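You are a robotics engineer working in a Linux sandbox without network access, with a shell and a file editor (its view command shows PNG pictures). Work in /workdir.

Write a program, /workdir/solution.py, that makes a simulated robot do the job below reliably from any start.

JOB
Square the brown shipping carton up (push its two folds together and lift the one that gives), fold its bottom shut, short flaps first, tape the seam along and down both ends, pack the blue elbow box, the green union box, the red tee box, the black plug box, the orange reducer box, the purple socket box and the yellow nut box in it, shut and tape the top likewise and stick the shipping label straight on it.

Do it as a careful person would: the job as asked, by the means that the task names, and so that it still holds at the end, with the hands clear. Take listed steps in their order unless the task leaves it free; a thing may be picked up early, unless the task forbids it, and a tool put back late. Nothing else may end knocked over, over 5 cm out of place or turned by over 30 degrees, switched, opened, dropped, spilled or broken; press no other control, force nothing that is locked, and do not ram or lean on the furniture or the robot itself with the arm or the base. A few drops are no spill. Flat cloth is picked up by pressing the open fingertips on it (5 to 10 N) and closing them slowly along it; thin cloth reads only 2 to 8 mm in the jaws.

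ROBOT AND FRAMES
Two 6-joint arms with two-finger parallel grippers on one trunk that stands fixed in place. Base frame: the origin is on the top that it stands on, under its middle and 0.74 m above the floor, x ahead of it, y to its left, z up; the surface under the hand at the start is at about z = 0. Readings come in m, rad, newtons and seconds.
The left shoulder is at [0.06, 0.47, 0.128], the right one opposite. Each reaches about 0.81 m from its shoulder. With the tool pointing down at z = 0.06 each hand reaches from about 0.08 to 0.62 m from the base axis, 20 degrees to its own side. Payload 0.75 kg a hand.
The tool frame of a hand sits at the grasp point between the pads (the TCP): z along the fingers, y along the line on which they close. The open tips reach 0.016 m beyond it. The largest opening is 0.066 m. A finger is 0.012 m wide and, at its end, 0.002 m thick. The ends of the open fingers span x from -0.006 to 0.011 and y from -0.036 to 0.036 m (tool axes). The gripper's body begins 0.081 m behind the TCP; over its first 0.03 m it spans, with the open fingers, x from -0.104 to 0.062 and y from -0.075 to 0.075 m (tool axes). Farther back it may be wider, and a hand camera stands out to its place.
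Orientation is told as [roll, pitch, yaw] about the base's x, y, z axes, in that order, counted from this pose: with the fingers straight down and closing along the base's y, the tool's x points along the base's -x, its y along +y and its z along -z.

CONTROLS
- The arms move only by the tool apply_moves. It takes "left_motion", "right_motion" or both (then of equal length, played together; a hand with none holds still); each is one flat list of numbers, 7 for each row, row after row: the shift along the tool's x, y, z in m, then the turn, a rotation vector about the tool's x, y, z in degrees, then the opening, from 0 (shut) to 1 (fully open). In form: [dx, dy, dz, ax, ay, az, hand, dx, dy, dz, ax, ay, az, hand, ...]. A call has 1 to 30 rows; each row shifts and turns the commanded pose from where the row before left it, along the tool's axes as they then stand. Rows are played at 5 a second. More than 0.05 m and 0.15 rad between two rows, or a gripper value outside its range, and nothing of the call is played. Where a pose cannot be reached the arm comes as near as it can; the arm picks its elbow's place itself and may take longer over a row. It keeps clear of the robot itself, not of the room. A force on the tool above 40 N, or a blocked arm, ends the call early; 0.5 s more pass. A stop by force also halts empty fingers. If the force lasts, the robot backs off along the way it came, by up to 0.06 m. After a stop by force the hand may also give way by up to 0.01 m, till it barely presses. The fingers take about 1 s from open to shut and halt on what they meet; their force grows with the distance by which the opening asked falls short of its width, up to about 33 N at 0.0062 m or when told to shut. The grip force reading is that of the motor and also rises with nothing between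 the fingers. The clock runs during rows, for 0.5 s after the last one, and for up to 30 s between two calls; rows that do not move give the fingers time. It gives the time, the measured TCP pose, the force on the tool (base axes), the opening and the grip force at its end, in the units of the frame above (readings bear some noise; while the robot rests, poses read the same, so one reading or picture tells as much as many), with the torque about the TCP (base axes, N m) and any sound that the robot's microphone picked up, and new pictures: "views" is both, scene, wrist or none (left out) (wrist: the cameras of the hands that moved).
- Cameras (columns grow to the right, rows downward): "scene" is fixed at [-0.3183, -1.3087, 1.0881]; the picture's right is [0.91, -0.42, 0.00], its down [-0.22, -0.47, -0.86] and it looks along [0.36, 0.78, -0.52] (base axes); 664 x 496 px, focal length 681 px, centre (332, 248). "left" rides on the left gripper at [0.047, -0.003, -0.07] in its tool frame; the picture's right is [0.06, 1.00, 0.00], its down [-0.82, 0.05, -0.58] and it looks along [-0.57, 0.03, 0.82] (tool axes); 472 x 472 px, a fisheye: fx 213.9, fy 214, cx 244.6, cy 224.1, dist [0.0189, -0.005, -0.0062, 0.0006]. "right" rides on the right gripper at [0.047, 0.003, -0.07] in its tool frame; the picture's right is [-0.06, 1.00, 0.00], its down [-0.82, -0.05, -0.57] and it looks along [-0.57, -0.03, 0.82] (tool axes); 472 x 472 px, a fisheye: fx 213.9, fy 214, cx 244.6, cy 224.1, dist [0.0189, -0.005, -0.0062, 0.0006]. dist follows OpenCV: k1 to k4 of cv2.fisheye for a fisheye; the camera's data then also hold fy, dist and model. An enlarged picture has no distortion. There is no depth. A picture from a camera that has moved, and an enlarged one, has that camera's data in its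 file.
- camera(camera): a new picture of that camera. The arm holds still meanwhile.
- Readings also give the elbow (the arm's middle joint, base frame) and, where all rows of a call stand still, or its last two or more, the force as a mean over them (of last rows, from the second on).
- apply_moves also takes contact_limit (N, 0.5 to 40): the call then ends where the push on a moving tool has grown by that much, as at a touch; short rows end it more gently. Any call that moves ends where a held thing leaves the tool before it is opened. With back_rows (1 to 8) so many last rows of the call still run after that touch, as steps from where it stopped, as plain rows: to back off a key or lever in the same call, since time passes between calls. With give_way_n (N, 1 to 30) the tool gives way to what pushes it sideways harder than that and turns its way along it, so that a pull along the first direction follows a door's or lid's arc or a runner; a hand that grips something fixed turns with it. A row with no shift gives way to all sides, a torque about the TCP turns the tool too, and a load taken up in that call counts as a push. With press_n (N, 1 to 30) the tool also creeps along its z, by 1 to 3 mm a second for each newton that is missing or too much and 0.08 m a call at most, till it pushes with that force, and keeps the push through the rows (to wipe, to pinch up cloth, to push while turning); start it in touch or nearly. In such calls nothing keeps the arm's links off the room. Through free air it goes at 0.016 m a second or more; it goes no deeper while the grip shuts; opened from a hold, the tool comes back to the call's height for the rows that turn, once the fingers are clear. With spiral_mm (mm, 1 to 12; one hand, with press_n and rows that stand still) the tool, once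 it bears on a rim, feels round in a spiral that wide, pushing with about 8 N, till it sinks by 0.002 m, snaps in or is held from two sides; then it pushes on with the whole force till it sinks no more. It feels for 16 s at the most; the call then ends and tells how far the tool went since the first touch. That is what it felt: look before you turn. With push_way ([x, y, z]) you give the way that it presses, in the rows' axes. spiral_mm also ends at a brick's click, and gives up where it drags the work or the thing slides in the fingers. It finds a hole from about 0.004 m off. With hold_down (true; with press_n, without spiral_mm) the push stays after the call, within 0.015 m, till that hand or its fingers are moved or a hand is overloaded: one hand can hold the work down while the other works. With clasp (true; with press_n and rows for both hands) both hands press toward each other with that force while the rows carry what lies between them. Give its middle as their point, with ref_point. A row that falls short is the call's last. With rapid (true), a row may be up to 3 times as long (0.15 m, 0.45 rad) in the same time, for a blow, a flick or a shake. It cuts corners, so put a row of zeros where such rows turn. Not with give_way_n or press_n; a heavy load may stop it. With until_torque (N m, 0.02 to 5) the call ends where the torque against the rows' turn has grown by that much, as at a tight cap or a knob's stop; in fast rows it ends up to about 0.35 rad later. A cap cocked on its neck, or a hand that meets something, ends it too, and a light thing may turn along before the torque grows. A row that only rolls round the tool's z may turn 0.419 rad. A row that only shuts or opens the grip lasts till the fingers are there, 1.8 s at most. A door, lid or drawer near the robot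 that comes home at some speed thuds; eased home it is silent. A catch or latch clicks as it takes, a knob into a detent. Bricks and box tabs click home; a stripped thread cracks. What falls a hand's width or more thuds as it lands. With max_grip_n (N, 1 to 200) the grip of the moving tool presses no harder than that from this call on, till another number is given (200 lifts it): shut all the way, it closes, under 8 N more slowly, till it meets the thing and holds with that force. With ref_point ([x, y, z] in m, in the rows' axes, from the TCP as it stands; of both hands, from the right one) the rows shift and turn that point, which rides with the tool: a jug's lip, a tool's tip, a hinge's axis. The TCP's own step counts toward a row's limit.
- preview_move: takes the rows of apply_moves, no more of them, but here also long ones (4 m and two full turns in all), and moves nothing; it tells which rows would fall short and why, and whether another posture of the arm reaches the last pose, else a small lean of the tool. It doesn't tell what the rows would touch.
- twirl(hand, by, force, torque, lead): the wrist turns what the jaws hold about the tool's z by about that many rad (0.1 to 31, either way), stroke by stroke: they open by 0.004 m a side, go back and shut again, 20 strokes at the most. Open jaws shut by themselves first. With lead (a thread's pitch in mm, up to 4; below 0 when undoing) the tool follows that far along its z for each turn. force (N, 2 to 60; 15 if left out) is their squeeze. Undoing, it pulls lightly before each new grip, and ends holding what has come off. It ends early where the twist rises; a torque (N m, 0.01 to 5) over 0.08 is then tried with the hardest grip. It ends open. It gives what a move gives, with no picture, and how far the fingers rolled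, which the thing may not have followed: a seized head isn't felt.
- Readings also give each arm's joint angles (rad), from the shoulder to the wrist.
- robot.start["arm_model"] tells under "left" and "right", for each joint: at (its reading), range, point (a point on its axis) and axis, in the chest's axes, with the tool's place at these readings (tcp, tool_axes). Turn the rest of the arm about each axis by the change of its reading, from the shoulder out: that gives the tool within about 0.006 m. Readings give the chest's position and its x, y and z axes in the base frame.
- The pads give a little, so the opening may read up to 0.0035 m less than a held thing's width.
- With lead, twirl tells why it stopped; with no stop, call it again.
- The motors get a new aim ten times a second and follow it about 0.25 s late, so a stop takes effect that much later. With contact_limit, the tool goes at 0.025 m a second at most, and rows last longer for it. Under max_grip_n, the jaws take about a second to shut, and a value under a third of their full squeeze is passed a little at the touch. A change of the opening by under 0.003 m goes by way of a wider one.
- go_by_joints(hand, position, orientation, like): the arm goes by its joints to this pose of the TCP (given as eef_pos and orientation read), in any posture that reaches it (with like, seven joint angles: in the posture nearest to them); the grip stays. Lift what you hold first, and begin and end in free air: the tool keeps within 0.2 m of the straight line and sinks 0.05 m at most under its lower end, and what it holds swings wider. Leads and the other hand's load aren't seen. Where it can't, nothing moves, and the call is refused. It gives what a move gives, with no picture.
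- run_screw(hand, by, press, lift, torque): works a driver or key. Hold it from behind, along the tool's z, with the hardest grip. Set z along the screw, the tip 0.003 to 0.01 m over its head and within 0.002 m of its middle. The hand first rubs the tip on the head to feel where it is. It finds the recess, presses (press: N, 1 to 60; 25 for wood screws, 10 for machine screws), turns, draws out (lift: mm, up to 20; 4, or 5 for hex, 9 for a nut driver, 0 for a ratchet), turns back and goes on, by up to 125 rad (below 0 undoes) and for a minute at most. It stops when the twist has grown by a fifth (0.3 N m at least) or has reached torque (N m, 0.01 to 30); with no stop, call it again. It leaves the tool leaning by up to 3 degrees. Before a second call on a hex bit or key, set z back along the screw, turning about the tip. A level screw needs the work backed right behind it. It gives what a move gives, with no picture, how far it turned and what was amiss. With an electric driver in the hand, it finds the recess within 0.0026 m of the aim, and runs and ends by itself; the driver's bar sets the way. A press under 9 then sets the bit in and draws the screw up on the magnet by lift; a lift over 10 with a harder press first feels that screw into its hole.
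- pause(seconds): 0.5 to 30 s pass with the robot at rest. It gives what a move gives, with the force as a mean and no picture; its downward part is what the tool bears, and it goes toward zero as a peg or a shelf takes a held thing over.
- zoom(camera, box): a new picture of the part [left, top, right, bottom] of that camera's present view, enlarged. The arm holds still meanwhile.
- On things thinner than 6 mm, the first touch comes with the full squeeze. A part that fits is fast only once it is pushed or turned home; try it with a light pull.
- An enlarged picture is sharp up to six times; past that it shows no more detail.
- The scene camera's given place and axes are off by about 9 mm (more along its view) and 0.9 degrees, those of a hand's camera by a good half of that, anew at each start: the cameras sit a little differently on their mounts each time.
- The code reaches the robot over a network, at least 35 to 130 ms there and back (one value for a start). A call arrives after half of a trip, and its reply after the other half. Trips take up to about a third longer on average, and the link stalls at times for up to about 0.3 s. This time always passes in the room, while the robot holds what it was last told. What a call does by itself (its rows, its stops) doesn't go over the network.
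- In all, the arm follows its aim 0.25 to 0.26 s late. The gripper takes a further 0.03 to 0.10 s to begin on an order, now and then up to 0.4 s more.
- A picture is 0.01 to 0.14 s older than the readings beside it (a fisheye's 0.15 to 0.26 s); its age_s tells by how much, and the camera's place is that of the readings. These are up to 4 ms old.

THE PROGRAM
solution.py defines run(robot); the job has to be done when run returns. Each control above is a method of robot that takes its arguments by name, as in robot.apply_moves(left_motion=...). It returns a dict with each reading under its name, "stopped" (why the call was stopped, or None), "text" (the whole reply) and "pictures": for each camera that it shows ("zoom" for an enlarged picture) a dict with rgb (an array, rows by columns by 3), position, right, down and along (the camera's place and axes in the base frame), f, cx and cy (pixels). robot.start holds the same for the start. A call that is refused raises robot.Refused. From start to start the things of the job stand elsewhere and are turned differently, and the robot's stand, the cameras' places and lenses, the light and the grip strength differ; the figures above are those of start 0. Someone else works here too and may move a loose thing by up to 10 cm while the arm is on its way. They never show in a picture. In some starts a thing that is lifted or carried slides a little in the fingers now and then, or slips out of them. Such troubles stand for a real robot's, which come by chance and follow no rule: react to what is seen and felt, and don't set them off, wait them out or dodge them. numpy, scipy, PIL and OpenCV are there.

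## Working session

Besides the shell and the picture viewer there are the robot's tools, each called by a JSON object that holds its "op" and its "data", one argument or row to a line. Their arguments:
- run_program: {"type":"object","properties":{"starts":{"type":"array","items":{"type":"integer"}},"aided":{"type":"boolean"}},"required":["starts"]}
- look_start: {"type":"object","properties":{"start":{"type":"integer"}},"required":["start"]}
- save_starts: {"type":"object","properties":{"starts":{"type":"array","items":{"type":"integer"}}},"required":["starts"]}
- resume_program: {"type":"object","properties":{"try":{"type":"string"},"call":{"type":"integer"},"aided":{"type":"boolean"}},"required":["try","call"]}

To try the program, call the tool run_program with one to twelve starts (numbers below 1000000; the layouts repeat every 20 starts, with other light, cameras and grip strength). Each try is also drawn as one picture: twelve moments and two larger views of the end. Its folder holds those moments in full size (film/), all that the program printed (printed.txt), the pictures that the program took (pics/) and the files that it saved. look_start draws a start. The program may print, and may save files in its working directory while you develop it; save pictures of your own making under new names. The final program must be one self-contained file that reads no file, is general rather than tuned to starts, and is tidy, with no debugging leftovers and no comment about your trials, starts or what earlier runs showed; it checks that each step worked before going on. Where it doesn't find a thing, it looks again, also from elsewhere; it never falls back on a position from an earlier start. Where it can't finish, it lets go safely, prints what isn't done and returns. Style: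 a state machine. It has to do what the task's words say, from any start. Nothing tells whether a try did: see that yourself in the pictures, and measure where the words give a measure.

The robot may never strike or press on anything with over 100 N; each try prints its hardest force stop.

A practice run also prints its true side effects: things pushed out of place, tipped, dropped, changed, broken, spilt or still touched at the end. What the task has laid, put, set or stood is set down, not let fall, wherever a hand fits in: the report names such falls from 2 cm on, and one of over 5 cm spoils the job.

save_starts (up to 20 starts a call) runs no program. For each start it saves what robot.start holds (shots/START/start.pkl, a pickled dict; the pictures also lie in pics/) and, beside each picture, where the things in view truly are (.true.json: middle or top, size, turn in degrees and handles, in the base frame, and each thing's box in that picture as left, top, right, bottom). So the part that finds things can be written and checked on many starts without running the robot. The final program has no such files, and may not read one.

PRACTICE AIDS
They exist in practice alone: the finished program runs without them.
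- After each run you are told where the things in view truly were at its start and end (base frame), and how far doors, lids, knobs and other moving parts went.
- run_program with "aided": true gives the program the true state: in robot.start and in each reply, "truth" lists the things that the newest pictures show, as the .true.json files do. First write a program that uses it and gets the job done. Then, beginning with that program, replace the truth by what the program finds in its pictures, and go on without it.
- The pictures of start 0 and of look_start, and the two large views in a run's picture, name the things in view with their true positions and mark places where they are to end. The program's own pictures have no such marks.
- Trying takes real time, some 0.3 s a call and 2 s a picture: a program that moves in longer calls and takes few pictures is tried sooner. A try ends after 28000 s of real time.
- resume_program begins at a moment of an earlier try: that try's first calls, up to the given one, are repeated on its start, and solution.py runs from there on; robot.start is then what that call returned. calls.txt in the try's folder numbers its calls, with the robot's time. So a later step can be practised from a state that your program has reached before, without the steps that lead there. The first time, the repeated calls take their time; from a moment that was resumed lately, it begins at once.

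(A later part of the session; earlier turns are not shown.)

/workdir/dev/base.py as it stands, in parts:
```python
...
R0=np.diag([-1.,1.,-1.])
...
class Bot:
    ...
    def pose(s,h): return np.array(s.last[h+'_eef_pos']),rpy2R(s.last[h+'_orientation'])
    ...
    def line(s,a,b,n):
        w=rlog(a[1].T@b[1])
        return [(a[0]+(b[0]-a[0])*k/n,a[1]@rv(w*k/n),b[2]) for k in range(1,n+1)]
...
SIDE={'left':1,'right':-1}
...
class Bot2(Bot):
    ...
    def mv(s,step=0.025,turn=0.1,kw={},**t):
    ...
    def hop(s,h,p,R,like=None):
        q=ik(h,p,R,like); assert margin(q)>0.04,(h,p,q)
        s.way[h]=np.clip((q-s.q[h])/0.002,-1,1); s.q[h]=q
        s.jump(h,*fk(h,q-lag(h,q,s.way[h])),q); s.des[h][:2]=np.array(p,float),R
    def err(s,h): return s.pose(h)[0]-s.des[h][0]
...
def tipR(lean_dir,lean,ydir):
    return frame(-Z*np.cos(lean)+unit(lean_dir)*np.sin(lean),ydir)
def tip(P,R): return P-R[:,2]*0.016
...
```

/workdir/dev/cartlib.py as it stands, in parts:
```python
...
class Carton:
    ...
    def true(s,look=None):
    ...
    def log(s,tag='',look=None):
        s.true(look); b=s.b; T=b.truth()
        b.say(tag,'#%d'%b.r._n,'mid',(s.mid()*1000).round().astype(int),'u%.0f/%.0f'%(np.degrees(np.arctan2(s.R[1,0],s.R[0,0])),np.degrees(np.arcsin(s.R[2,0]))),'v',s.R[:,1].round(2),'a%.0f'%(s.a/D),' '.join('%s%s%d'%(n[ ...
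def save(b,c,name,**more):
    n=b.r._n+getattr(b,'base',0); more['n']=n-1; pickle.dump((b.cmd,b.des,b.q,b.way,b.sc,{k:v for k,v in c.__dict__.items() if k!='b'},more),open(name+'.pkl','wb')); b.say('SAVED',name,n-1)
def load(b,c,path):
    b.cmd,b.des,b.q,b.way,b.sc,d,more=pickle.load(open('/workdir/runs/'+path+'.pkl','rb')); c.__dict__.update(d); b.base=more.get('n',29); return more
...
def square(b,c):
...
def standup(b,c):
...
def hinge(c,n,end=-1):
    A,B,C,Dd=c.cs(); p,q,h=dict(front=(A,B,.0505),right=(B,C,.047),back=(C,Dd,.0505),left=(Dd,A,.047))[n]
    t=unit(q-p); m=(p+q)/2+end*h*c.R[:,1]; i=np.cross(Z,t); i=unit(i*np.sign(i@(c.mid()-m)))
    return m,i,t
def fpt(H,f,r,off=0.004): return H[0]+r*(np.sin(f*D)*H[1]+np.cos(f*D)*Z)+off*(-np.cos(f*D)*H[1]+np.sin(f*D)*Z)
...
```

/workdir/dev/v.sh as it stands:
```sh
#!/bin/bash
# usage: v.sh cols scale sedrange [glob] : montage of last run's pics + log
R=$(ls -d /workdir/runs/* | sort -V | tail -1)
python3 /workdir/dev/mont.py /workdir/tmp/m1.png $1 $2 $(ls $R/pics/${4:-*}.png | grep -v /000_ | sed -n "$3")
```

```bash
cd /workdir; cat dev/e7.py; echo ------; cat dev/e8.py; echo -----; cat dev/e9.py; echo -----; cat dev/gunlib.py; cat dev/l.sh; cat runs/023_start4/log.txt
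```

```text
def run(robot):
    b=Bot2(robot); c=Carton(b)
    u,B,RL,RR=load(b,c,'020_start4/80')['x']; c.log('','scene')
    T0=b.pose('left')[0]+0.016*RL[:,2]; r=(B-T0)@u
    def L(t): return (tip(T0+r*(1-np.cos(t*D))*u+r*np.sin(t*D)*Z,RL),)
    b.mv(left=[L(t) for t in range(5,51,5)],step=0.012); c.log(50)
    for t in (55,60,65,70,73):
        b.mv(left=[L(t)],step=0.012); c.log(t)
    c.log('top','scene'); save(b,c,'top')
    for t in (60,50,40,30,20,10,0):
        b.mv(left=[L(t+5),L(t)],step=0.012); c.log(t)
    b.mv(right=[(b.des['right'][0]+0.08*u,)],left=[(b.des['left'][0]-0.04*u+0.1*Z,)],step=0.01); c.log('free','scene')
    b.last=robot.pause(seconds=20); c.log('later'); save(b,c,'sq')
------
def hinge(c,n,end=-1):
    A,B,C,Dd=c.cs(); p,q,h=dict(front=(A,B,.0505),right=(B,C,.047),back=(C,Dd,.0505),left=(Dd,A,.047))[n]
    t=unit(q-p); m=(p+q)/2+end*h*c.R[:,1]; i=np.cross(Z,t); i=unit(i*np.sign(i@(c.mid()-m)))
    return m,i,t
def fpt(H,f,r,off=0.004): return H[0]+r*(np.sin(f*D)*H[1]+np.cos(f*D)*Z)+off*(-np.cos(f*D)*H[1]+np.sin(f*D)*Z)
def run(robot):
    b=Bot2(robot); c=Carton(b); load(b,c,'021_start4/sq'); c.log('','scene')
    b.hop('right',np.array([0.3,-0.33,0.25]),R0)
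    standup(b,c); save(b,c,'up')
    H={h:hinge(c,h) for h in SIDE}; R={h:tipR(H[h][1],25*D,H[h][1]*(-1 if h=='left' else 1)) for h in SIDE}
    b.mv(left=[(None,None,0)],right=[(None,None,0)])
    for h in SIDE: b.hop(h,tip(fpt(H[h],0,0.11,0.05),R[h]),R[h])
    b.mv(**{h:[(tip(fpt(H[h],0,0.05,0.03),R[h]),)] for h in SIDE})
    for f,r in ((0,0.05),(20,0.05),(40,0.05),(60,0.05),(75,0.045),(90,0.04),(105,0.035),(120,0.03)):
        b.mv(**{h:[(tip(fpt(H[h],f,r),R[h]),)] for h in SIDE},step=0.01); c.log(f,'scene' if f in(60,90,120) else None)
    b.mv(**{h:[(tip(fpt(H[h],0,0.1,0.0),R[h]),)] for h in SIDE},step=0.01); c.log('off','scene'); save(b,c,'short')
-----
def run(robot):
    b=Bot2(robot); c=Carton(b); load(b,c,'023_start4/short'); c.log('','scene')
    b.hop('right',np.array([0.3,-0.25,0.3]),R0)
    yawto(b,c,'back',0,[0.28,0.0,0]); save(b,c,'yaw')
    H={'left':hinge(c,'back'),'right':hinge(c,'front')}; R={h:tipR(H[h][1],40*D,H[h][1]*(-1 if h=='left' else 1)) for h in SIDE}
    b.mv(left=[(None,None,0)],right=[(None,None,0)])
    for h in SIDE: b.hop(h,tip(fpt(H[h],0,0.11,0.05),R[h]),R[h])
    b.mv(**{h:[(tip(fpt(H[h],0,0.05,0.03),R[h]),)] for h in SIDE})
    for f in (0,10,20,30,45,60,75,90):
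        b.mv(**{h:[(tip(fpt(H[h],f,0.05,0.002),R[h]),)] for h in SIDE},step=0.01); c.log(f,'scene' if f in(30,60,90) else None)
    save(b,c,'long')
    b.mv(**{h:[(tip(fpt(H[h],0,0.1,0.0),R[h]),)] for h in SIDE},step=0.01); c.log('off','scene')
-----
ROLLER=np.array([0.1415,-0.0495,0]); GRIP=np.array([-0.05,-0.017,0])
def gunpose(g,Gexp):
    from scipy.optimize import least_squares
    h=np.array(g['handles'][0])-g['centre']
    def res(w):
        G=rv(w)@Gexp
        ext=np.abs(G[2])@np.array(g['size'])
        return [*((G@[-0.093,-0.017,0]-h)/0.0005),(np.degrees(np.arccos(G[2,2]))-g['tilt'])/0.3,(ext-(g['foot_top_z'][1]-g['foot_top_z'][0]))/0.0005,
            np.hypot(G[0,0],G[1,0])*np.sin(np.arctan2(G[1,0],G[0,0])-g['yaw']*D)/0.005,*(w/0.3)]
    return np.array(g['centre']),rv(least_squares(res,np.zeros(3)).x)@Gexp
class Gun:
    def __init__(s,b): s.b=b; s.Rt=R0.copy(); s.t=R0.T@(ROLLER-GRIP)
    def true(s):
        g=s.b.truth().get('red tape gun'); p,R=s.b.pose('right')
        c,G=gunpose(g,R@s.Rt); return c+G@ROLLER,G
    def learn(s):
        P,G=s.true(); p,R=s.b.pose('right'); s.Rt=R.T@G; s.t=R.T@(P-p)
    def at(s,P,G):
        R=G@s.Rt.T; return (np.asarray(P)-R@s.t,R)
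    def log(s,tag,U):
        b=s.b
        try: P,G=s.true(); x=(P.round(4),np.degrees(rlog(G@U.T)).round(1))
        except Exception: x=None
        b.say(tag,'#%d'%b.r._n,x,(b.err('right')*1000).round(),b.last['right_width'],b.last['right_contact_force'],[l for l in b.last['text'].split('\n') if 'sound' in l or 'hear' in l],[n for n in b.truth() if 'tape' in n and 'gun' not in n])
    def pick(s,yawfix=-5):
        b=s.b; g=b.truth(b.r.camera(camera='scene'))['red tape gun']; G=Rz((g['yaw']+yawfix)*D); c=np.array([*g['centre'][:2],0.029])
        R=G@R0; P=c+Rz(g['yaw']*D)@GRIP
        b.hop('right',P+0.1*Z,R)
        b.mv(right=[(P+0.05*Z,R,0.7),(P,R,0.7),(P,R,0),(P,R,0)])
        b.mv(right=[(P+0.03*Z,R),(P+0.1*Z,Rx(35*D)@Ry(10*D)@R)],step=0.02)
U=np.column_stack([-Z,[1,0,0],[0,-1,0]])
#!/bin/bash
# l.sh cols scale sedrange [glob]: last run's log + montage
R=$(ls -d /workdir/runs/* | sort -V | tail -1); basename $R; sed 's/array//g' $R/log.txt | cut -c1-${W:-190}; /workdir/dev/v.sh ${1:-4} ${2:-0.7} ${3:-1,20p} "$4" 2>/dev/null
 #2 mid [318  48  76] u-81/-0 v [ 0.99  0.15 -0.  ] a75  | l[ 5 -9 21] F[ 5 -2 -4] r[ 16 -25  -4] F[ 6  4 -1] 
margin 0.6676569578696144 1.0 [-1.7578  0.0934  2.3616  1.8341  1.1805 -0.9043]
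pinch #8 mid [318  44  75] u-81/0 v [ 0.99  0.16 -0.  ] a72 bB-2 | l[ 1 -2  2] F[0 3 2] r[ 1 -1  4] F[ 3  2 -4] 
third #9 mid [288  30 144] u-80/-0 v [ 0.85  0.15 -0.51] a78  | l[-1 -1 -4] F[-1 -1 -9] r[ 1 -1  4] F[ 3  4 -2] 
hang #11 mid [279  23 137] u-80/-2 v [ 0.03  0.04 -1.  ] a78 bB-1 | l[ 1 -1  0] F[-12  10  -8] r[ 1 -1  5] F[ 3  2 -3] 
down #12 mid [280  19 127] u-80/-0 v [-0.01 -0.   -1.  ] a78  | l[ 4 -1  8] F[ 7 -6 17] r[ 1 -1  5] F[ 3  2 -2] 
stands #14 mid [279  19 127] u-80/-0 v [ 0.  0. -1.] a78  | l[1 2 1] F[ 0  0 -8] r[ 1 -1  5] F[4 2 0] 
SAVED up 42
0 #19 mid [279  18 127] u-80/-0 v [-0.  0. -1.] a78  | l[1 1 0] F[-6  9 -5] r[1 0 0] F[ -9 -11  -7] 
20 #20 mid [281  16 127] u-79/0 v [-0. -0. -1.] a78 lB15 rB15 | l[2 3 0] F[-7 15  0] r[ 4 -4  1] F[ -8 -16   0] 
40 #21 mid [283  15 126] u-79/0 v [-0. -0. -1.] a79 bB-4 fB-4 lB32 rB33 | l[3 3 1] F[-8 17 -2] r[ 5 -5  1] F[ -7 -19  -4] 
60 #23 mid [284  15 126] u-78/0 v [ 0. -0. -1.] a82 bB-6 fB-6 lB49 rB50 | l[5 4 5] F[-5 16  2] r[ 4 -5  4] F[ -8 -20  -1] 
75 #24 mid [280  16 126] u-76/0 v [ 0.  0. -1.] a85 bB-4 fB-4 lB61 rB62 | l[3 0 9] F[ 5 -2 15] r[-1  2  7] F[ 4  4 15] 
90 #26 mid [279  18 126] u-77/0 v [ 0.  0. -1.] a87 bB-1 fB-2 lB76 rB74 | l[ 3 -2  8] F[ 6 -7 15] r[-3  4  6] F[ 6 14 11] 
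105 #27 mid [279  18 126] u-77/-0 v [ 0.  0. -1.] a87 fB-1 lB81 rB78 | l[ 1 -3 13] F[  8 -14  12] r[-2  3 10] F[ 8 13  8] 
120 #29 mid [278  18 126] u-77/-0 v [ 0.  0. -1.] a88 lB96 rB85 | l[ 0 -4 10] F[  8 -16   8] r[-3  4 12] F[ 7 15  9] 
off #31 mid [280  19 127] u-77/0 v [ 0. -0. -1.] a87 lB48 rB42 | l[ 1  0 -1] F[ 0 -1 -7] r[0 0 0] F[-1  1 -9] 
SAVED short 59
```

View /workdir/start0/pics/000_scene.png

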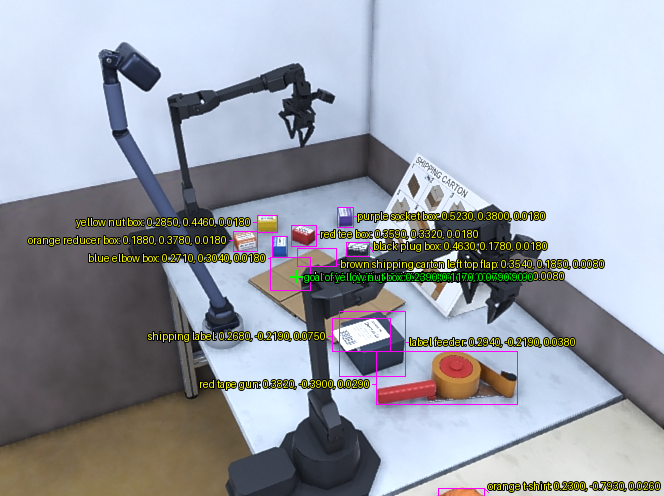

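```bash
cd /workdir; ls tmp; for r in 011 012 013 014 015 016 017; do echo $r $(ls runs/${r}_start6/pics | grep png | wc -l); done; ls runs/002_start2/pics runs/003_start2/pics | grep png | tr '\n' ' '; cat dev/v.sh dev/mont.py
```

```text
m1.png
m2.png
pnp.pkl
t.py
011 15
012 8
013 23
014 11
015 4
016 8
017 10
000_left.png 000_right.png 000_scene.png 001_zoom.png 002_zoom.png 004_right.png 005_zoom.png 000_left.png 000_right.png 000_scene.png 005_right.png 006_zoom.png 009_right.png 010_zoom.png 012_right.png 013_zoom.png 015_right.png 016_zoom.png 019_right.png 020_zoom.png 022_right.png 023_zoom.png 024_zoom.png 025_zoom.png 026_zoom.png #!/bin/bash
# usage: v.sh cols scale sedrange [glob] : montage of last run's pics + log
R=$(ls -d /workdir/runs/* | sort -V | tail -1)
python3 /workdir/dev/mont.py /workdir/tmp/m1.png $1 $2 $(ls $R/pics/${4:-*}.png | grep -v /000_ | sed -n "$3")
import sys
from PIL import Image, ImageDraw
def mont(files,out,cols,scale=1.0,crop=None,labels=None):
    ims=[Image.open(f).convert('RGB') if isinstance(f,str) else Image.fromarray(f) for f in files]
    if crop: ims=[i.crop(crop) for i in ims]
    ims=[i.resize((int(i.width*scale),int(i.height*scale)),Image.LANCZOS) for i in ims]
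    w=max(i.width for i in ims);h=max(i.height for i in ims)
    rows=(len(ims)+cols-1)//cols
    M=Image.new('RGB',(w*cols,h*rows))
    for k,i in enumerate(ims):
        d=ImageDraw.Draw(i)
        t=labels[k] if labels else (files[k][-28:] if isinstance(files[k],str) else str(k))
        d.rectangle((0,0,6*len(t)+4,12),fill=(0,0,0)); d.text((2,0),t,fill=(255,255,0))
        M.paste(i,((k%cols)*w,(k//cols)*h))
    M.save(out)
if __name__=='__main__':
    mont(sys.argv[4:],sys.argv[1],int(sys.argv[2]),float(sys.argv[3]))
```

```bash
cd /workdir; python3 dev/mont.py tmp/m1.png 3 0.9 runs/003_start2/pics/{006,010,013,016,020,023}_zoom.png; python3 dev/mont.py tmp/m2.png 2 1.0 runs/002_start2/pics/{001,002,005}_zoom.png runs/003_start2/pics/024_zoom.png
```

```text
(no output)
```

View /workdir/tmp/m1.png

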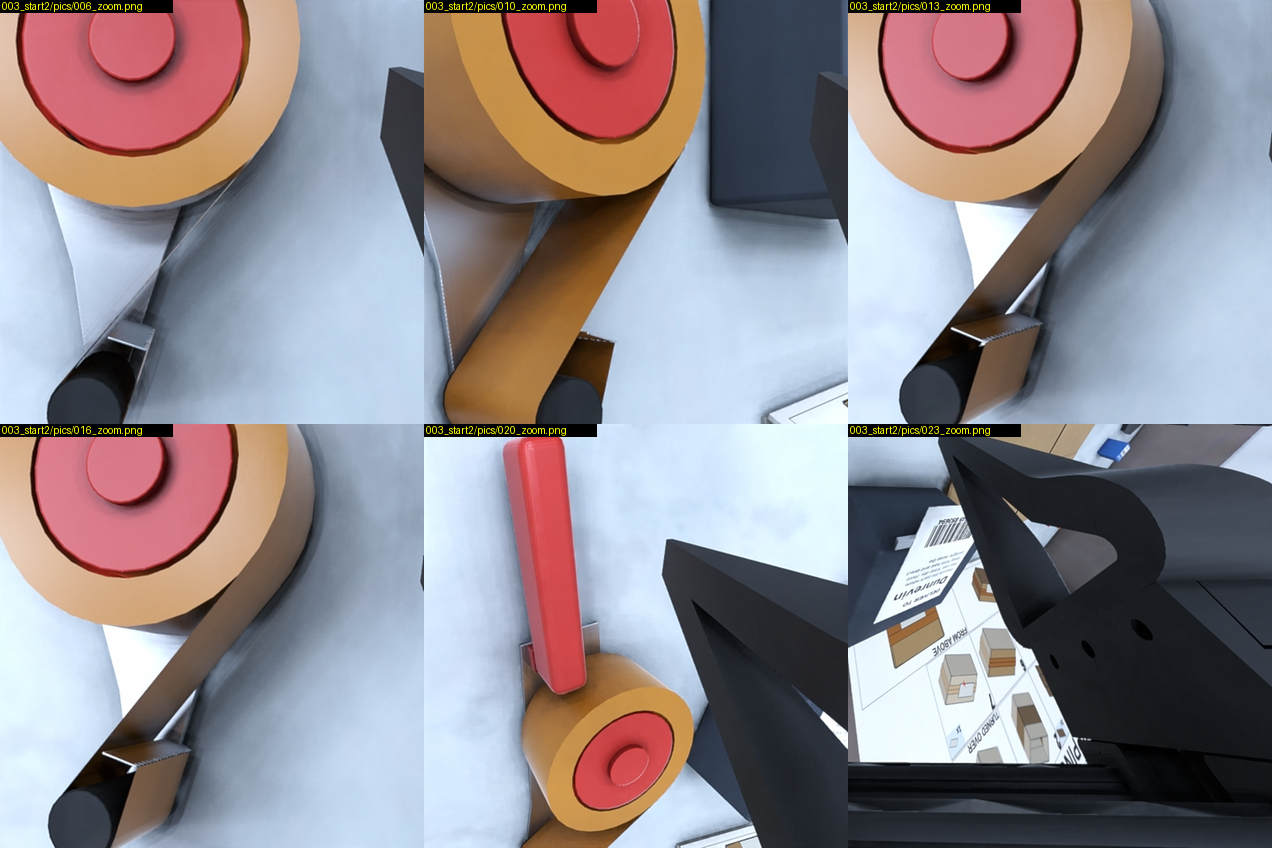

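View /workdir/tmp/m2.png

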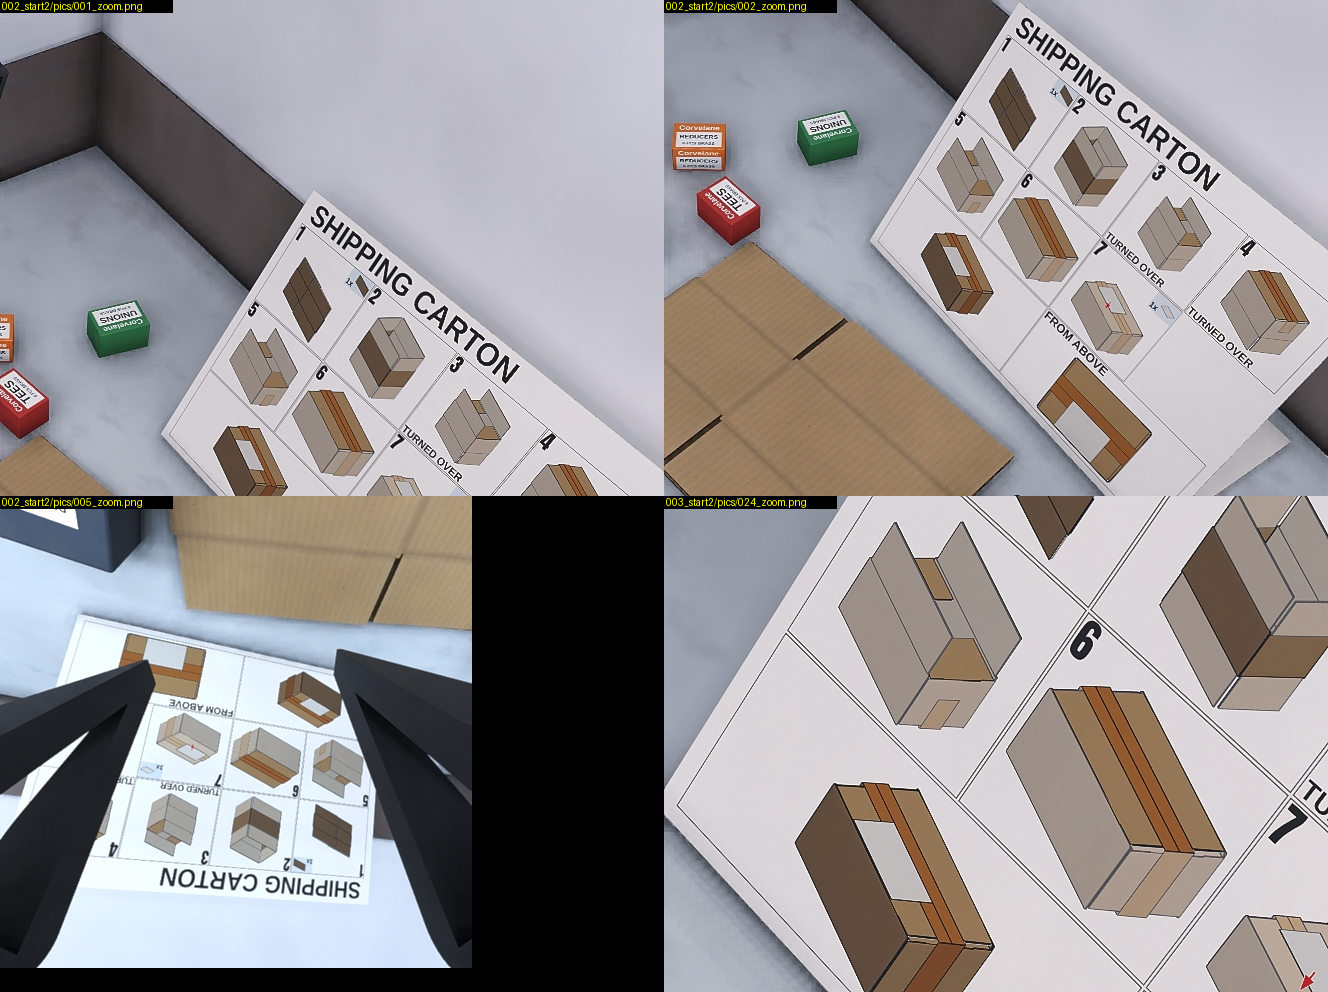

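```bash
cd /workdir; ls shots/0 shots/0/pics; python3 - <<'E'
import json
t=json.load(open('shots/0/pics/000_scene.true.json'))
t=t.get('things',t) if isinstance(t,dict) else t
for x in t: print({k:v for k,v in x.items() if k!='box'})
E
```

```text
shots/0:
pics
start.pkl

shots/0/pics:
000_left.json
000_left.png
000_left.true.json
000_right.json
000_right.png
000_right.true.json
000_scene.json
000_scene.png
000_scene.true.json
{'name': 'brown shipping carton', 'centre': [0.282, 0.129, 0.002], 'size': [0.22, 0.101, 0.004], 'yaw': -74.0, 'tilt': 0, 'foot_top_z': [0.0, 0.004]}
{'name': 'blue elbow box', 'centre': [0.271, 0.304, 0.018], 'size': [0.06, 0.042, 0.036], 'yaw': 67.0, 'tilt': 0, 'foot_top_z': [0.0, 0.036]}
{'name': 'brown shipping carton inside', 'top': [0.239, 0.117, 0.079], 'size': [0.208, 0.138], 'yaw': -74.0}
{'name': 'green union box', 'centre': [0.476, 0.09, 0.018], 'size': [0.06, 0.042, 0.036], 'yaw': 132.0, 'tilt': 0, 'foot_top_z': [0.0, 0.036]}
{'name': 'red tee box', 'centre': [0.359, 0.332, 0.018], 'size': [0.06, 0.042, 0.036], 'yaw': 120.0, 'tilt': 0, 'foot_top_z': [0.0, 0.036]}
{'name': 'black plug box', 'centre': [0.463, 0.178, 0.018], 'size': [0.06, 0.042, 0.036], 'yaw': 139.0, 'tilt': 0, 'foot_top_z': [0.0, 0.036]}
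{'name': 'orange reducer box', 'centre': [0.188, 0.378, 0.018], 'size': [0.06, 0.042, 0.036], 'yaw': -2.0, 'tilt': 0, 'foot_top_z': [0.0, 0.036]}
{'name': 'purple socket box', 'centre': [0.523, 0.38, 0.018], 'size': [0.06, 0.042, 0.036], 'yaw': -111.0, 'tilt': 0, 'foot_top_z': [0.0, 0.036]}
{'name': 'yellow nut box', 'centre': [0.285, 0.446, 0.018], 'size': [0.06, 0.042, 0.036], 'yaw': 159.0, 'tilt': 0, 'foot_top_z': [0.0, 0.036]}
{'name': 'shipping label', 'centre': [0.268, -0.219, 0.075], 'size': [0.076, 0.114, 0.0], 'yaw': -90.0, 'tilt': 0, 'foot_top_z': [0.075, 0.076]}
{'name': 'red tape gun', 'centre': [0.382, -0.39, 0.029], 'size': [0.307, 0.125, 0.058], 'yaw': -13.0, 'tilt': 0, 'foot_top_z': [0.0, 0.058], 'handles': [[0.287, -0.386, 0.029]]}
{'name': 'label feeder', 'centre': [0.294, -0.219, 0.038], 'size': [0.12, 0.118, 0.075], 'yaw': -90.0, 'tilt': 0, 'foot_top_z': [0.0, 0.075]}
{'name': 'brown shipping carton left top flap', 'centre': [0.354, 0.185, 0.008], 'handles': [[0.383, 0.193, 0.008]], 'moves': 'turns', 'axis': [-0.27, 0.96, -0.03], 'pivot': [0.318, 0.175, 0.008], 'now': 0.0, 'shut_open': [90.0, 0.0]}
{'name': 'brown shipping carton front top flap', 'centre': [0.367, 0.152, 0.002], 'handles': [[0.396, 0.16, 0.002]], 'moves': 'turns', 'axis': [0.27, -0.96, 0.0], 'pivot': [0.331, 0.142, 0.002], 'now': 0.0, 'shut_open': [90.0, 0.0]}
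{'name': 'brown shipping carton left wall', 'centre': [0.272, 0.162, 0.008], 'moves': 'turns', 'axis': [-0.96, -0.27, 0.0], 'pivot': [0.293, 0.09, 0.009], 'now': 2.0, 'shut_open': [90.0, 0.0]}
{'name': 'orange t-shirt', 'centre': [0.23, -0.793, 0.026], 'corners': [[0.114, -0.66, 0.019], [0.151, -0.884, 0.005], [0.325, -0.928, 0.009], [0.264, -0.646, 0.002]], 'top_z': 0.074}
```

```bash
cd /workdir; cat > dev/top.py <<'E'
import json,glob,numpy as np,cv2
S=420
tiles=[]
for s in range(20):
    T={}
    for f in glob.glob(f'shots/{s}/pics/*.true.json'):
        t=json.load(open(f)); t=t.get('things',t) if isinstance(t,dict) else t
        for x in t: T[x['name']]=x
    im=np.full((300,440,3),255,np.uint8)
    px=lambda p:(int(220-(p[1]-0.03)*S*0.9),int(280-p[0]*S*0.9))
    def rect(c,yaw,x0,x1,y0,y1,col,th=1):
        a=np.radians(yaw);R=np.array([[np.cos(a),-np.sin(a)],[np.sin(a),np.cos(a)]])
        P=[px(np.array(c[:2])+R@q) for q in ((x0,y0),(x1,y0),(x1,y1),(x0,y1))]
        cv2.polylines(im,[np.array(P)],True,col,th)
    for x in (0.2,0.4,0.6): cv2.line(im,px((x,.6)),px((x,-.6)),(225,225,225))
    for y in (-.4,-.2,0,.2,.4): cv2.line(im,px((0,y)),px((.7,y)),(225,225,225))
    cv2.circle(im,px((0,0)),15,(0,0,0)); cv2.circle(im,px((0.06,.47)),30,(0,0,0)); cv2.circle(im,px((0.06,-.47)),30,(0,0,0))
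    for n,x in T.items():
        if n=='brown shipping carton': rect(x['centre'],x['yaw'],-.11,.26,-.127,.127,(0,100,160),2); rect(x['centre'],x['yaw'],-.11,.11,-.05,.05,(0,100,160))
        elif 'carton' in n or 'size' not in x: pass
        else: w,h=x['size'][:2]; rect(x['centre'],x['yaw'],-w/2,w/2,-h/2,h/2,(200,0,0) if 'box' in n else (0,0,200) if 'gun' in n else (0,140,0) if 'label' in n else (150,0,150))
    cv2.putText(im,str(s),(5,20),0,0.7,(0,0,0),2); cv2.rectangle(im,(0,0),(439,299),(0,0,0))
    tiles.append(im)
    if s==0: print(list(T))
cv2.imwrite('tmp/m1.png',np.vstack([np.hstack(tiles[i:i+4]) for i in range(0,20,4)]))
E
python3 dev/top.py
```

```text
['brown shipping carton', 'blue elbow box', 'brown shipping carton inside', 'green union box', 'red tee box', 'black plug box', 'orange reducer box', 'purple socket box', 'yellow nut box', 'shipping label', 'red tape gun', 'label feeder', 'brown shipping carton left top flap', 'brown shipping carton front top flap', 'brown shipping carton left wall', 'orange t-shirt']
```

View /workdir/tmp/m1.png

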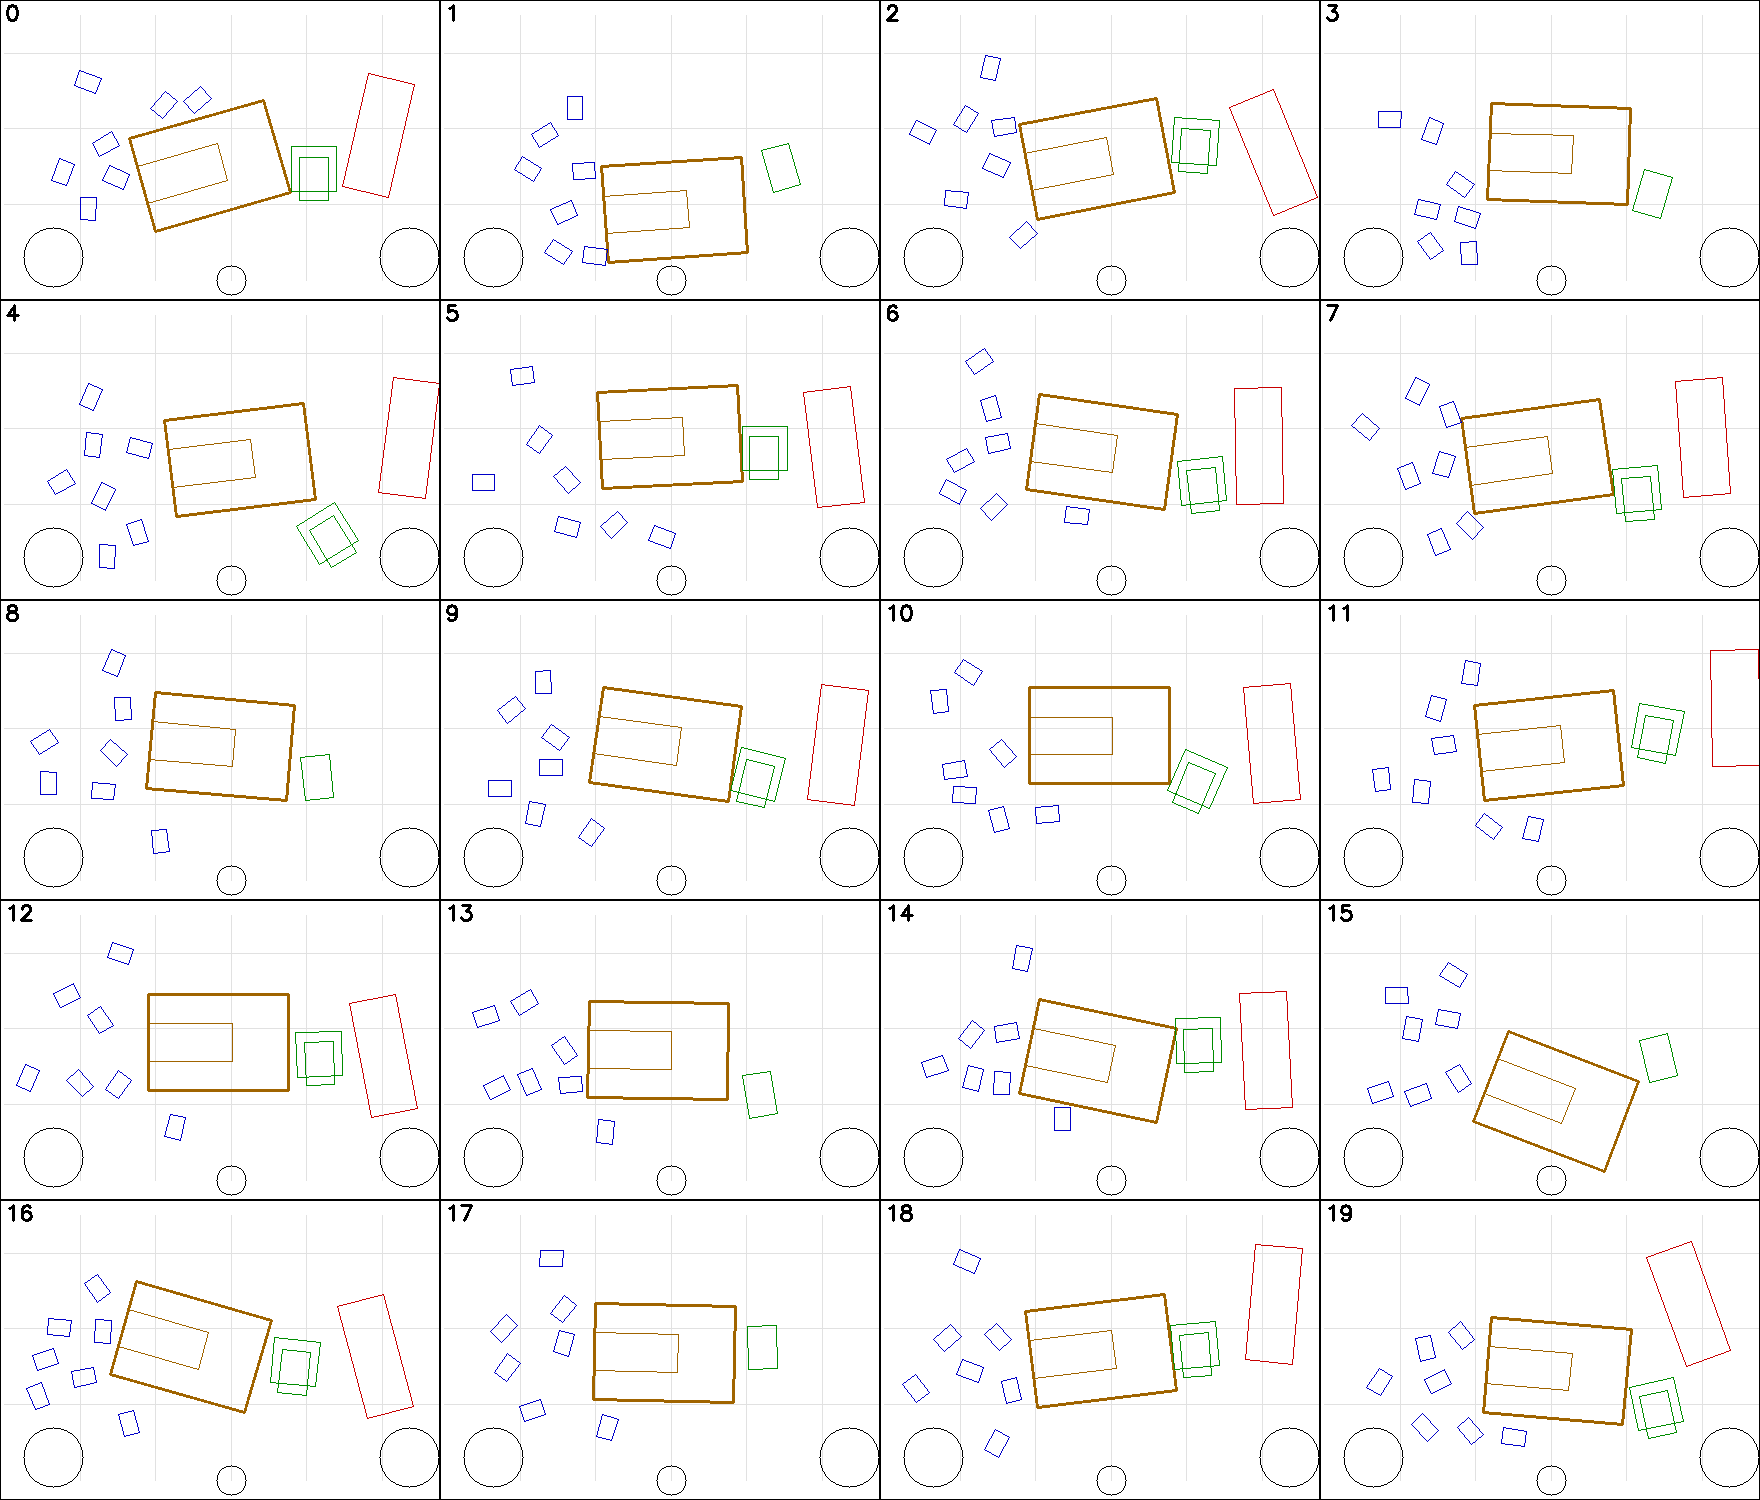

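```bash
cd /workdir; cat >> dev/cartlib.py <<'E'
def overfold(b,c,u,B,RL,top=50):
    T0=b.pose('left')[0]+0.016*RL[:,2]; r=(B-T0)@u
    def L(t): return (tip(T0+r*(1-np.cos(t*D))*u+r*np.sin(t*D)*Z,RL),)
    b.mv(left=[L(t) for t in range(5,top+1,5)],step=0.012); c.log('over')
    b.mv(left=[L(t) for t in range(top,-1,-5)],step=0.012)
    b.mv(right=[(b.des['right'][0]+0.08*u,)],left=[(b.des['left'][0]-0.04*u+0.1*Z,)],step=0.015); c.log('free','scene')
E
cat > dev/e10.py <<'E'
def run(robot):
    b=Bot2(robot); c=Carton(b)
    u,B,RL,RR,arc=square(b,c); overfold(b,c,u,B,RL)
    b.hop('right',np.array([0.3,-0.33,0.25]),R0)
    standup(b,c); save(b,c,'up')
    H={h:hinge(c,h) for h in SIDE}; R=lambda h,l:tipR(H[h][1],l*D,H[h][1]*(-1 if h=='left' else 1))
    b.mv(left=[(None,None,0)],right=[(None,None,0)])
    for h in SIDE: b.hop(h,tip(fpt(H[h],0,0.11,0.05),R(h,25)),R(h,25))
    b.mv(**{h:[(tip(fpt(H[h],0,0.036,0.03),R(h,25)),)] for h in SIDE})
    for f in (0,30,60,75,90,105,120,135,150):
        l=25-min(1,f/90)*13
        b.mv(**{h:[(tip(fpt(H[h],f,0.036),R(h,l)),R(h,l))] for h in SIDE},step=0.01); c.log(f,'scene' if f in(90,120,150) else None)
        if b.err('left')[2]>0.009: break
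    b.mv(**{h:[(tip(fpt(H[h],f,0.036),R(h,12)),) for f in (90,60)]+[(tip(fpt(H[h],0,0.1,0.0),R(h,25)),R(h,25))] for h in SIDE},step=0.01); c.log('off','scene'); save(b,c,'short')
    b.hop('right',np.array([0.3,-0.33,0.25]),R0)
    H=hinge(c,'back'); R=tipR([0,-1,0],25*D,H[1])
    b.mv(left=[(tip(fpt(H,0,0.11,0.04),R),R),(tip(fpt(H,0,0.06,0.03),R),R)])
    for f in (0,10,20,30,45,60):
        b.mv(left=[(tip(fpt(H,f,0.06,0.004),R),)],step=0.01); c.log(f,'scene' if f in(20,60) else None)
E
cat dev/base.py dev/cartlib.py dev/e10.py > solution.py
```

```text
(no output)
```

{"op": "run_program", "data": {
  "starts": [4],
  "aided": true
}}

```text
start 4: the program ran to its end; ended at 76 s after 47 calls; force stops 0; side effects: order carton back bottom is still touched; picture: runs/025_start4/film.png
truly, at the start (base frame, m): brown shipping carton middle [0.308, 0.052, 0.002], turned -83.0 degrees; blue elbow box middle [0.357, 0.365, 0.018], turned 173.0 degrees; brown shipping carton inside top [0.263, 0.047, 0.079], turned -83.0 degrees; green union box middle [0.259, 0.45, 0.018], turned -59.0 degrees; red tee box middle [0.125, 0.249, 0.018], turned -162.0 degrees; black plug box middle [0.062, 0.328, 0.018], turned -2.0 degrees; orange reducer box middle [0.221, 0.338, 0.018], turned -26.0 degrees; purple socket box middle [0.484, 0.371, 0.018], turned -23.0 degrees; yellow nut box middle [0.349, 0.243, 0.018], turned 74.0 degrees; shipping label middle [0.102, -0.268, 0.075], turned -58.0 degrees; red tape gun middle [0.375, -0.471, 0.029], turned -7.0 degrees; label feeder middle [0.124, -0.254, 0.038], turned -58.0 degrees; brown shipping carton right wall middle [0.329, -0.132, 0.004], turned to 2.0 degrees (shut 90.0, open 0.0); brown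 shipping carton right top flap middle [0.413, -0.122, 0.004], turned to -0.0 degrees (shut 90.0, open 0.0); brown shipping carton right bottom flap middle [0.245, -0.141, 0.004], turned to -0.0 degrees (shut 90.0, open 0.0); brown shipping carton back wall middle [0.325, -0.097, 0.011], turned to 178.0 degrees (shut 90.0, open 0.0)
truly, at the end (base frame, m): brown shipping carton middle [0.131, -0.005, 0.127], turned -73.0 degrees; blue elbow box middle [0.357, 0.365, 0.018], turned 173.0 degrees; brown shipping carton inside top [0.205, 0.017, 0.171], turned -73.0 degrees; green union box middle [0.259, 0.45, 0.018], turned -59.0 degrees; red tee box middle [0.125, 0.249, 0.018], turned -162.0 degrees; black plug box middle [0.062, 0.328, 0.018], turned -2.0 degrees; orange reducer box middle [0.221, 0.338, 0.018], turned -26.0 degrees; purple socket box middle [0.484, 0.371, 0.018], turned -23.0 degrees; yellow nut box middle [0.349, 0.243, 0.018], turned 74.0 degrees; shipping label middle [0.102, -0.268, 0.075], turned -58.0 degrees; brown shipping carton back bottom flap middle [0.286, 0.009, 0.215], turned to -2.6 degrees (shut 90.0, open 0.0); brown shipping carton back wall middle [0.284, 0.008, 0.127], turned to 102.5 degrees (shut 90.0, open 0.0); brown shipping carton right bottom flap middle [0.239, -0.091, 0.209], turned to 22.5 degrees (shut 90.0, open 0.0); brown shipping carton left bottom flap middle [0.177, 0.095, 0.209], turned to 20.4 degrees (shut 90.0, open 0.0); brown shipping carton right wall middle [0.24, -0.106, 0.127], turned to 77.5 degrees (shut 90.0, open 0.0); brown shipping carton front bottom flap middle [0.13, -0.005, 0.215], turned to -2.0 degrees (shut 90.0, open 0.0)
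truly, parts that move: brown shipping carton right wall turns from 90 (shut) to 0 (open) degrees: 2 at the start, 2 to 132 on the way, 77.5 at the end; brown shipping carton right top flap turns from 90 (shut) to 0 (open) degrees: -0 at the start, -0 to -0 on the way, -0 at the end; brown shipping carton right bottom flap turns from 90 (shut) to 0 (open) degrees: -0 at the start, -0 to 46.1 on the way, 22.5 at the end; brown shipping carton back wall turns from 90 (shut) to 0 (open) degrees: 178 at the start, 48 to 178 on the way, 102.5 at the end; brown shipping carton left wall turns from 90 (shut) to 0 (open) degrees: 2 at the start, 2 to 132 on the way, 77.5 at the end; brown shipping carton left bottom flap turns from 90 (shut) to 0 (open) degrees: 0 at the start, 0 to 43.7 on the way, 20.4 at the end; brown shipping carton left top flap turns from 90 (shut) to 0 (open) degrees: 0 at the start, 0 to 0 on the way, 0 at the end; brown shipping carton front bottom flap turns from 90 (shut) to 0 (open) degrees: 0 at the start, -13.9 to 0.1 on the way, -2 at the end
```

```bash
cd /workdir; dev/l.sh 3 0.75 '5,12p'
```

```text
025_start4
pop #11 mid [316  -8  17] u-83/-0 v [0.99 0.12 0.  ] a10  | l[-1  1  3] F[-3  9 17] r[  5 -12  -5] F[  1 -15  -9] 
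up #12 mid [309  52  79] u-83/-1 v [ 0.99  0.13 -0.  ] a82  | l[-1  1  3] F[-3  8 16] r[ 6 -2  8] F[ -5 -10   3] 
over #13 mid [313  15 161] u-84/-50 v [ 0.99  0.1  -0.  ] a132  | l[ 3  3 -2] F[-7 12 -5] r[3 1 6] F[-5 -8  2] 
free #16 mid [309  42  75] u-84/-0 v [0.99 0.11 0.  ] a72  | l[ 0  0 -2] F[ 0 -1 -9] r[-1  1 -1] F[10  9 -2] 
margin 0.6415798657603267 1.0 [-1.7689  0.0964  2.3743  1.8699  1.1662 -0.9272]
pinch #22 mid [307  38  73] u-83/-0 v [ 0.99  0.12 -0.  ] a67 bB-3 | l[ 1 -3  1] F[0 7 2] r[ 1 -1  3] F[ 4  2 -2] 
third #23 mid [280  27 145] u-83/0 v [ 0.85  0.11 -0.51] a72  | l[-1  0 -3] F[-1 -1 -8] r[ 1 -1  4] F[ 4  3 -2] 
hang #25 mid [277  23 143] u-83/-2 v [ 0.03  0.03 -1.  ] a72  | l[0 1 0] F[-12  10  -6] r[ 1 -1  4] F[ 3  3 -2] 
down #26 mid [277  21 128] u-83/-1 v [ 0.    0.01 -1.  ] a72  | l[2 0 4] F[ 3 -2  9] r[ 1 -1  4] F[ 3  3 -1] 
stands #28 mid [277  22 127] u-83/-0 v [ 0.  0. -1.] a72  | l[ 2  0 -1] F[ 0 -1 -8] r[ 1 -1  5] F[ 3  2 -1] 
SAVED up 27
0 #33 mid [277  21 127] u-83/0 v [-0. -0. -1.] a72  | l[0 1 0] F[-8 10 -5] r[ 0 -2  0] F[ -7 -10  -7] 
30 #34 mid [280  19 126] u-81/0 v [-0. -0. -1.] a71 bB-3 fB-3 lB17 rB16 | l[3 6 1] F[-8 20  1] r[ 5 -8  2] F[ -6 -20   0] 
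60 #35 mid [282  18 126] u-81/0 v [ 0. -0. -1.] a72 bB-11 fB-10 lB37 rB39 | l[7 8 7] F[-7 24  3] r[  6 -10   7] F[ -8 -25   0] 
75 #36 mid [283  18 126] u-81/0 v [ 0.  0. -1.] a73 bB-15 fB-13 lB43 rB46 | l[ 7 10 13] F[-7 27  7] r[  7 -10  12] F[ -8 -26   5] 
off #38 mid [278  20 127] u-79/-0 v [ 0.  0. -1.] a81 bB-4 fB-2 lB20 rB22 | l[0 1 0] F[ 0  0 -8] r[ 1  1 -1] F[ 7 12  5] 
SAVED short 37
0 #41 mid [269  18 127] u-76/0 v [ 0. -0. -1.] a78 bB-2 fB-2 lB20 rB22 | l[ 2  1 -1] F[ 15 -17   9] r[-1 -2 -1] F[8 6 2] 
10 #42 mid [258  16 127] u-76/0 v [-0. -0. -1.] a78 bB-2 fB-2 lB20 rB22 | l[2 1 0] F[ 15 -17   8] r[-1 -2 -1] F[7 4 2] 
20 #44 mid [247  13 127] u-76/0 v [ 0. -0. -1.] a78 bB-2 fB-2 lB20 rB22 | l[ 2  1 -1] F[ 15 -16  10] r[-1 -2 -1] F[5 5 1] 
30 #45 mid [236  10 127] u-75/0 v [ 0. -0. -1.] a78 bB-2 fB-2 lB20 rB22 | l[1 1 1] F[ 14 -16   8] r[-1 -2 -1] F[6 4 2] 
45 #46 mid [220   5 127] u-75/0 v [ 0. -0. -1.] a78 bB-2 fB-2 lB20 rB22 | l[1 0 0] F[ 13 -16   6] r[-1 -2 -1] F[5 4 2] 
60 #48 mid [208   1 127] u-73/0 v [-0. -0. -1.] a78 bB-2 fB-2 lB20 rB22 | l[2 1 0] F[ 12 -16   6] r[-1 -2 -1] F[6 4 1] 
```

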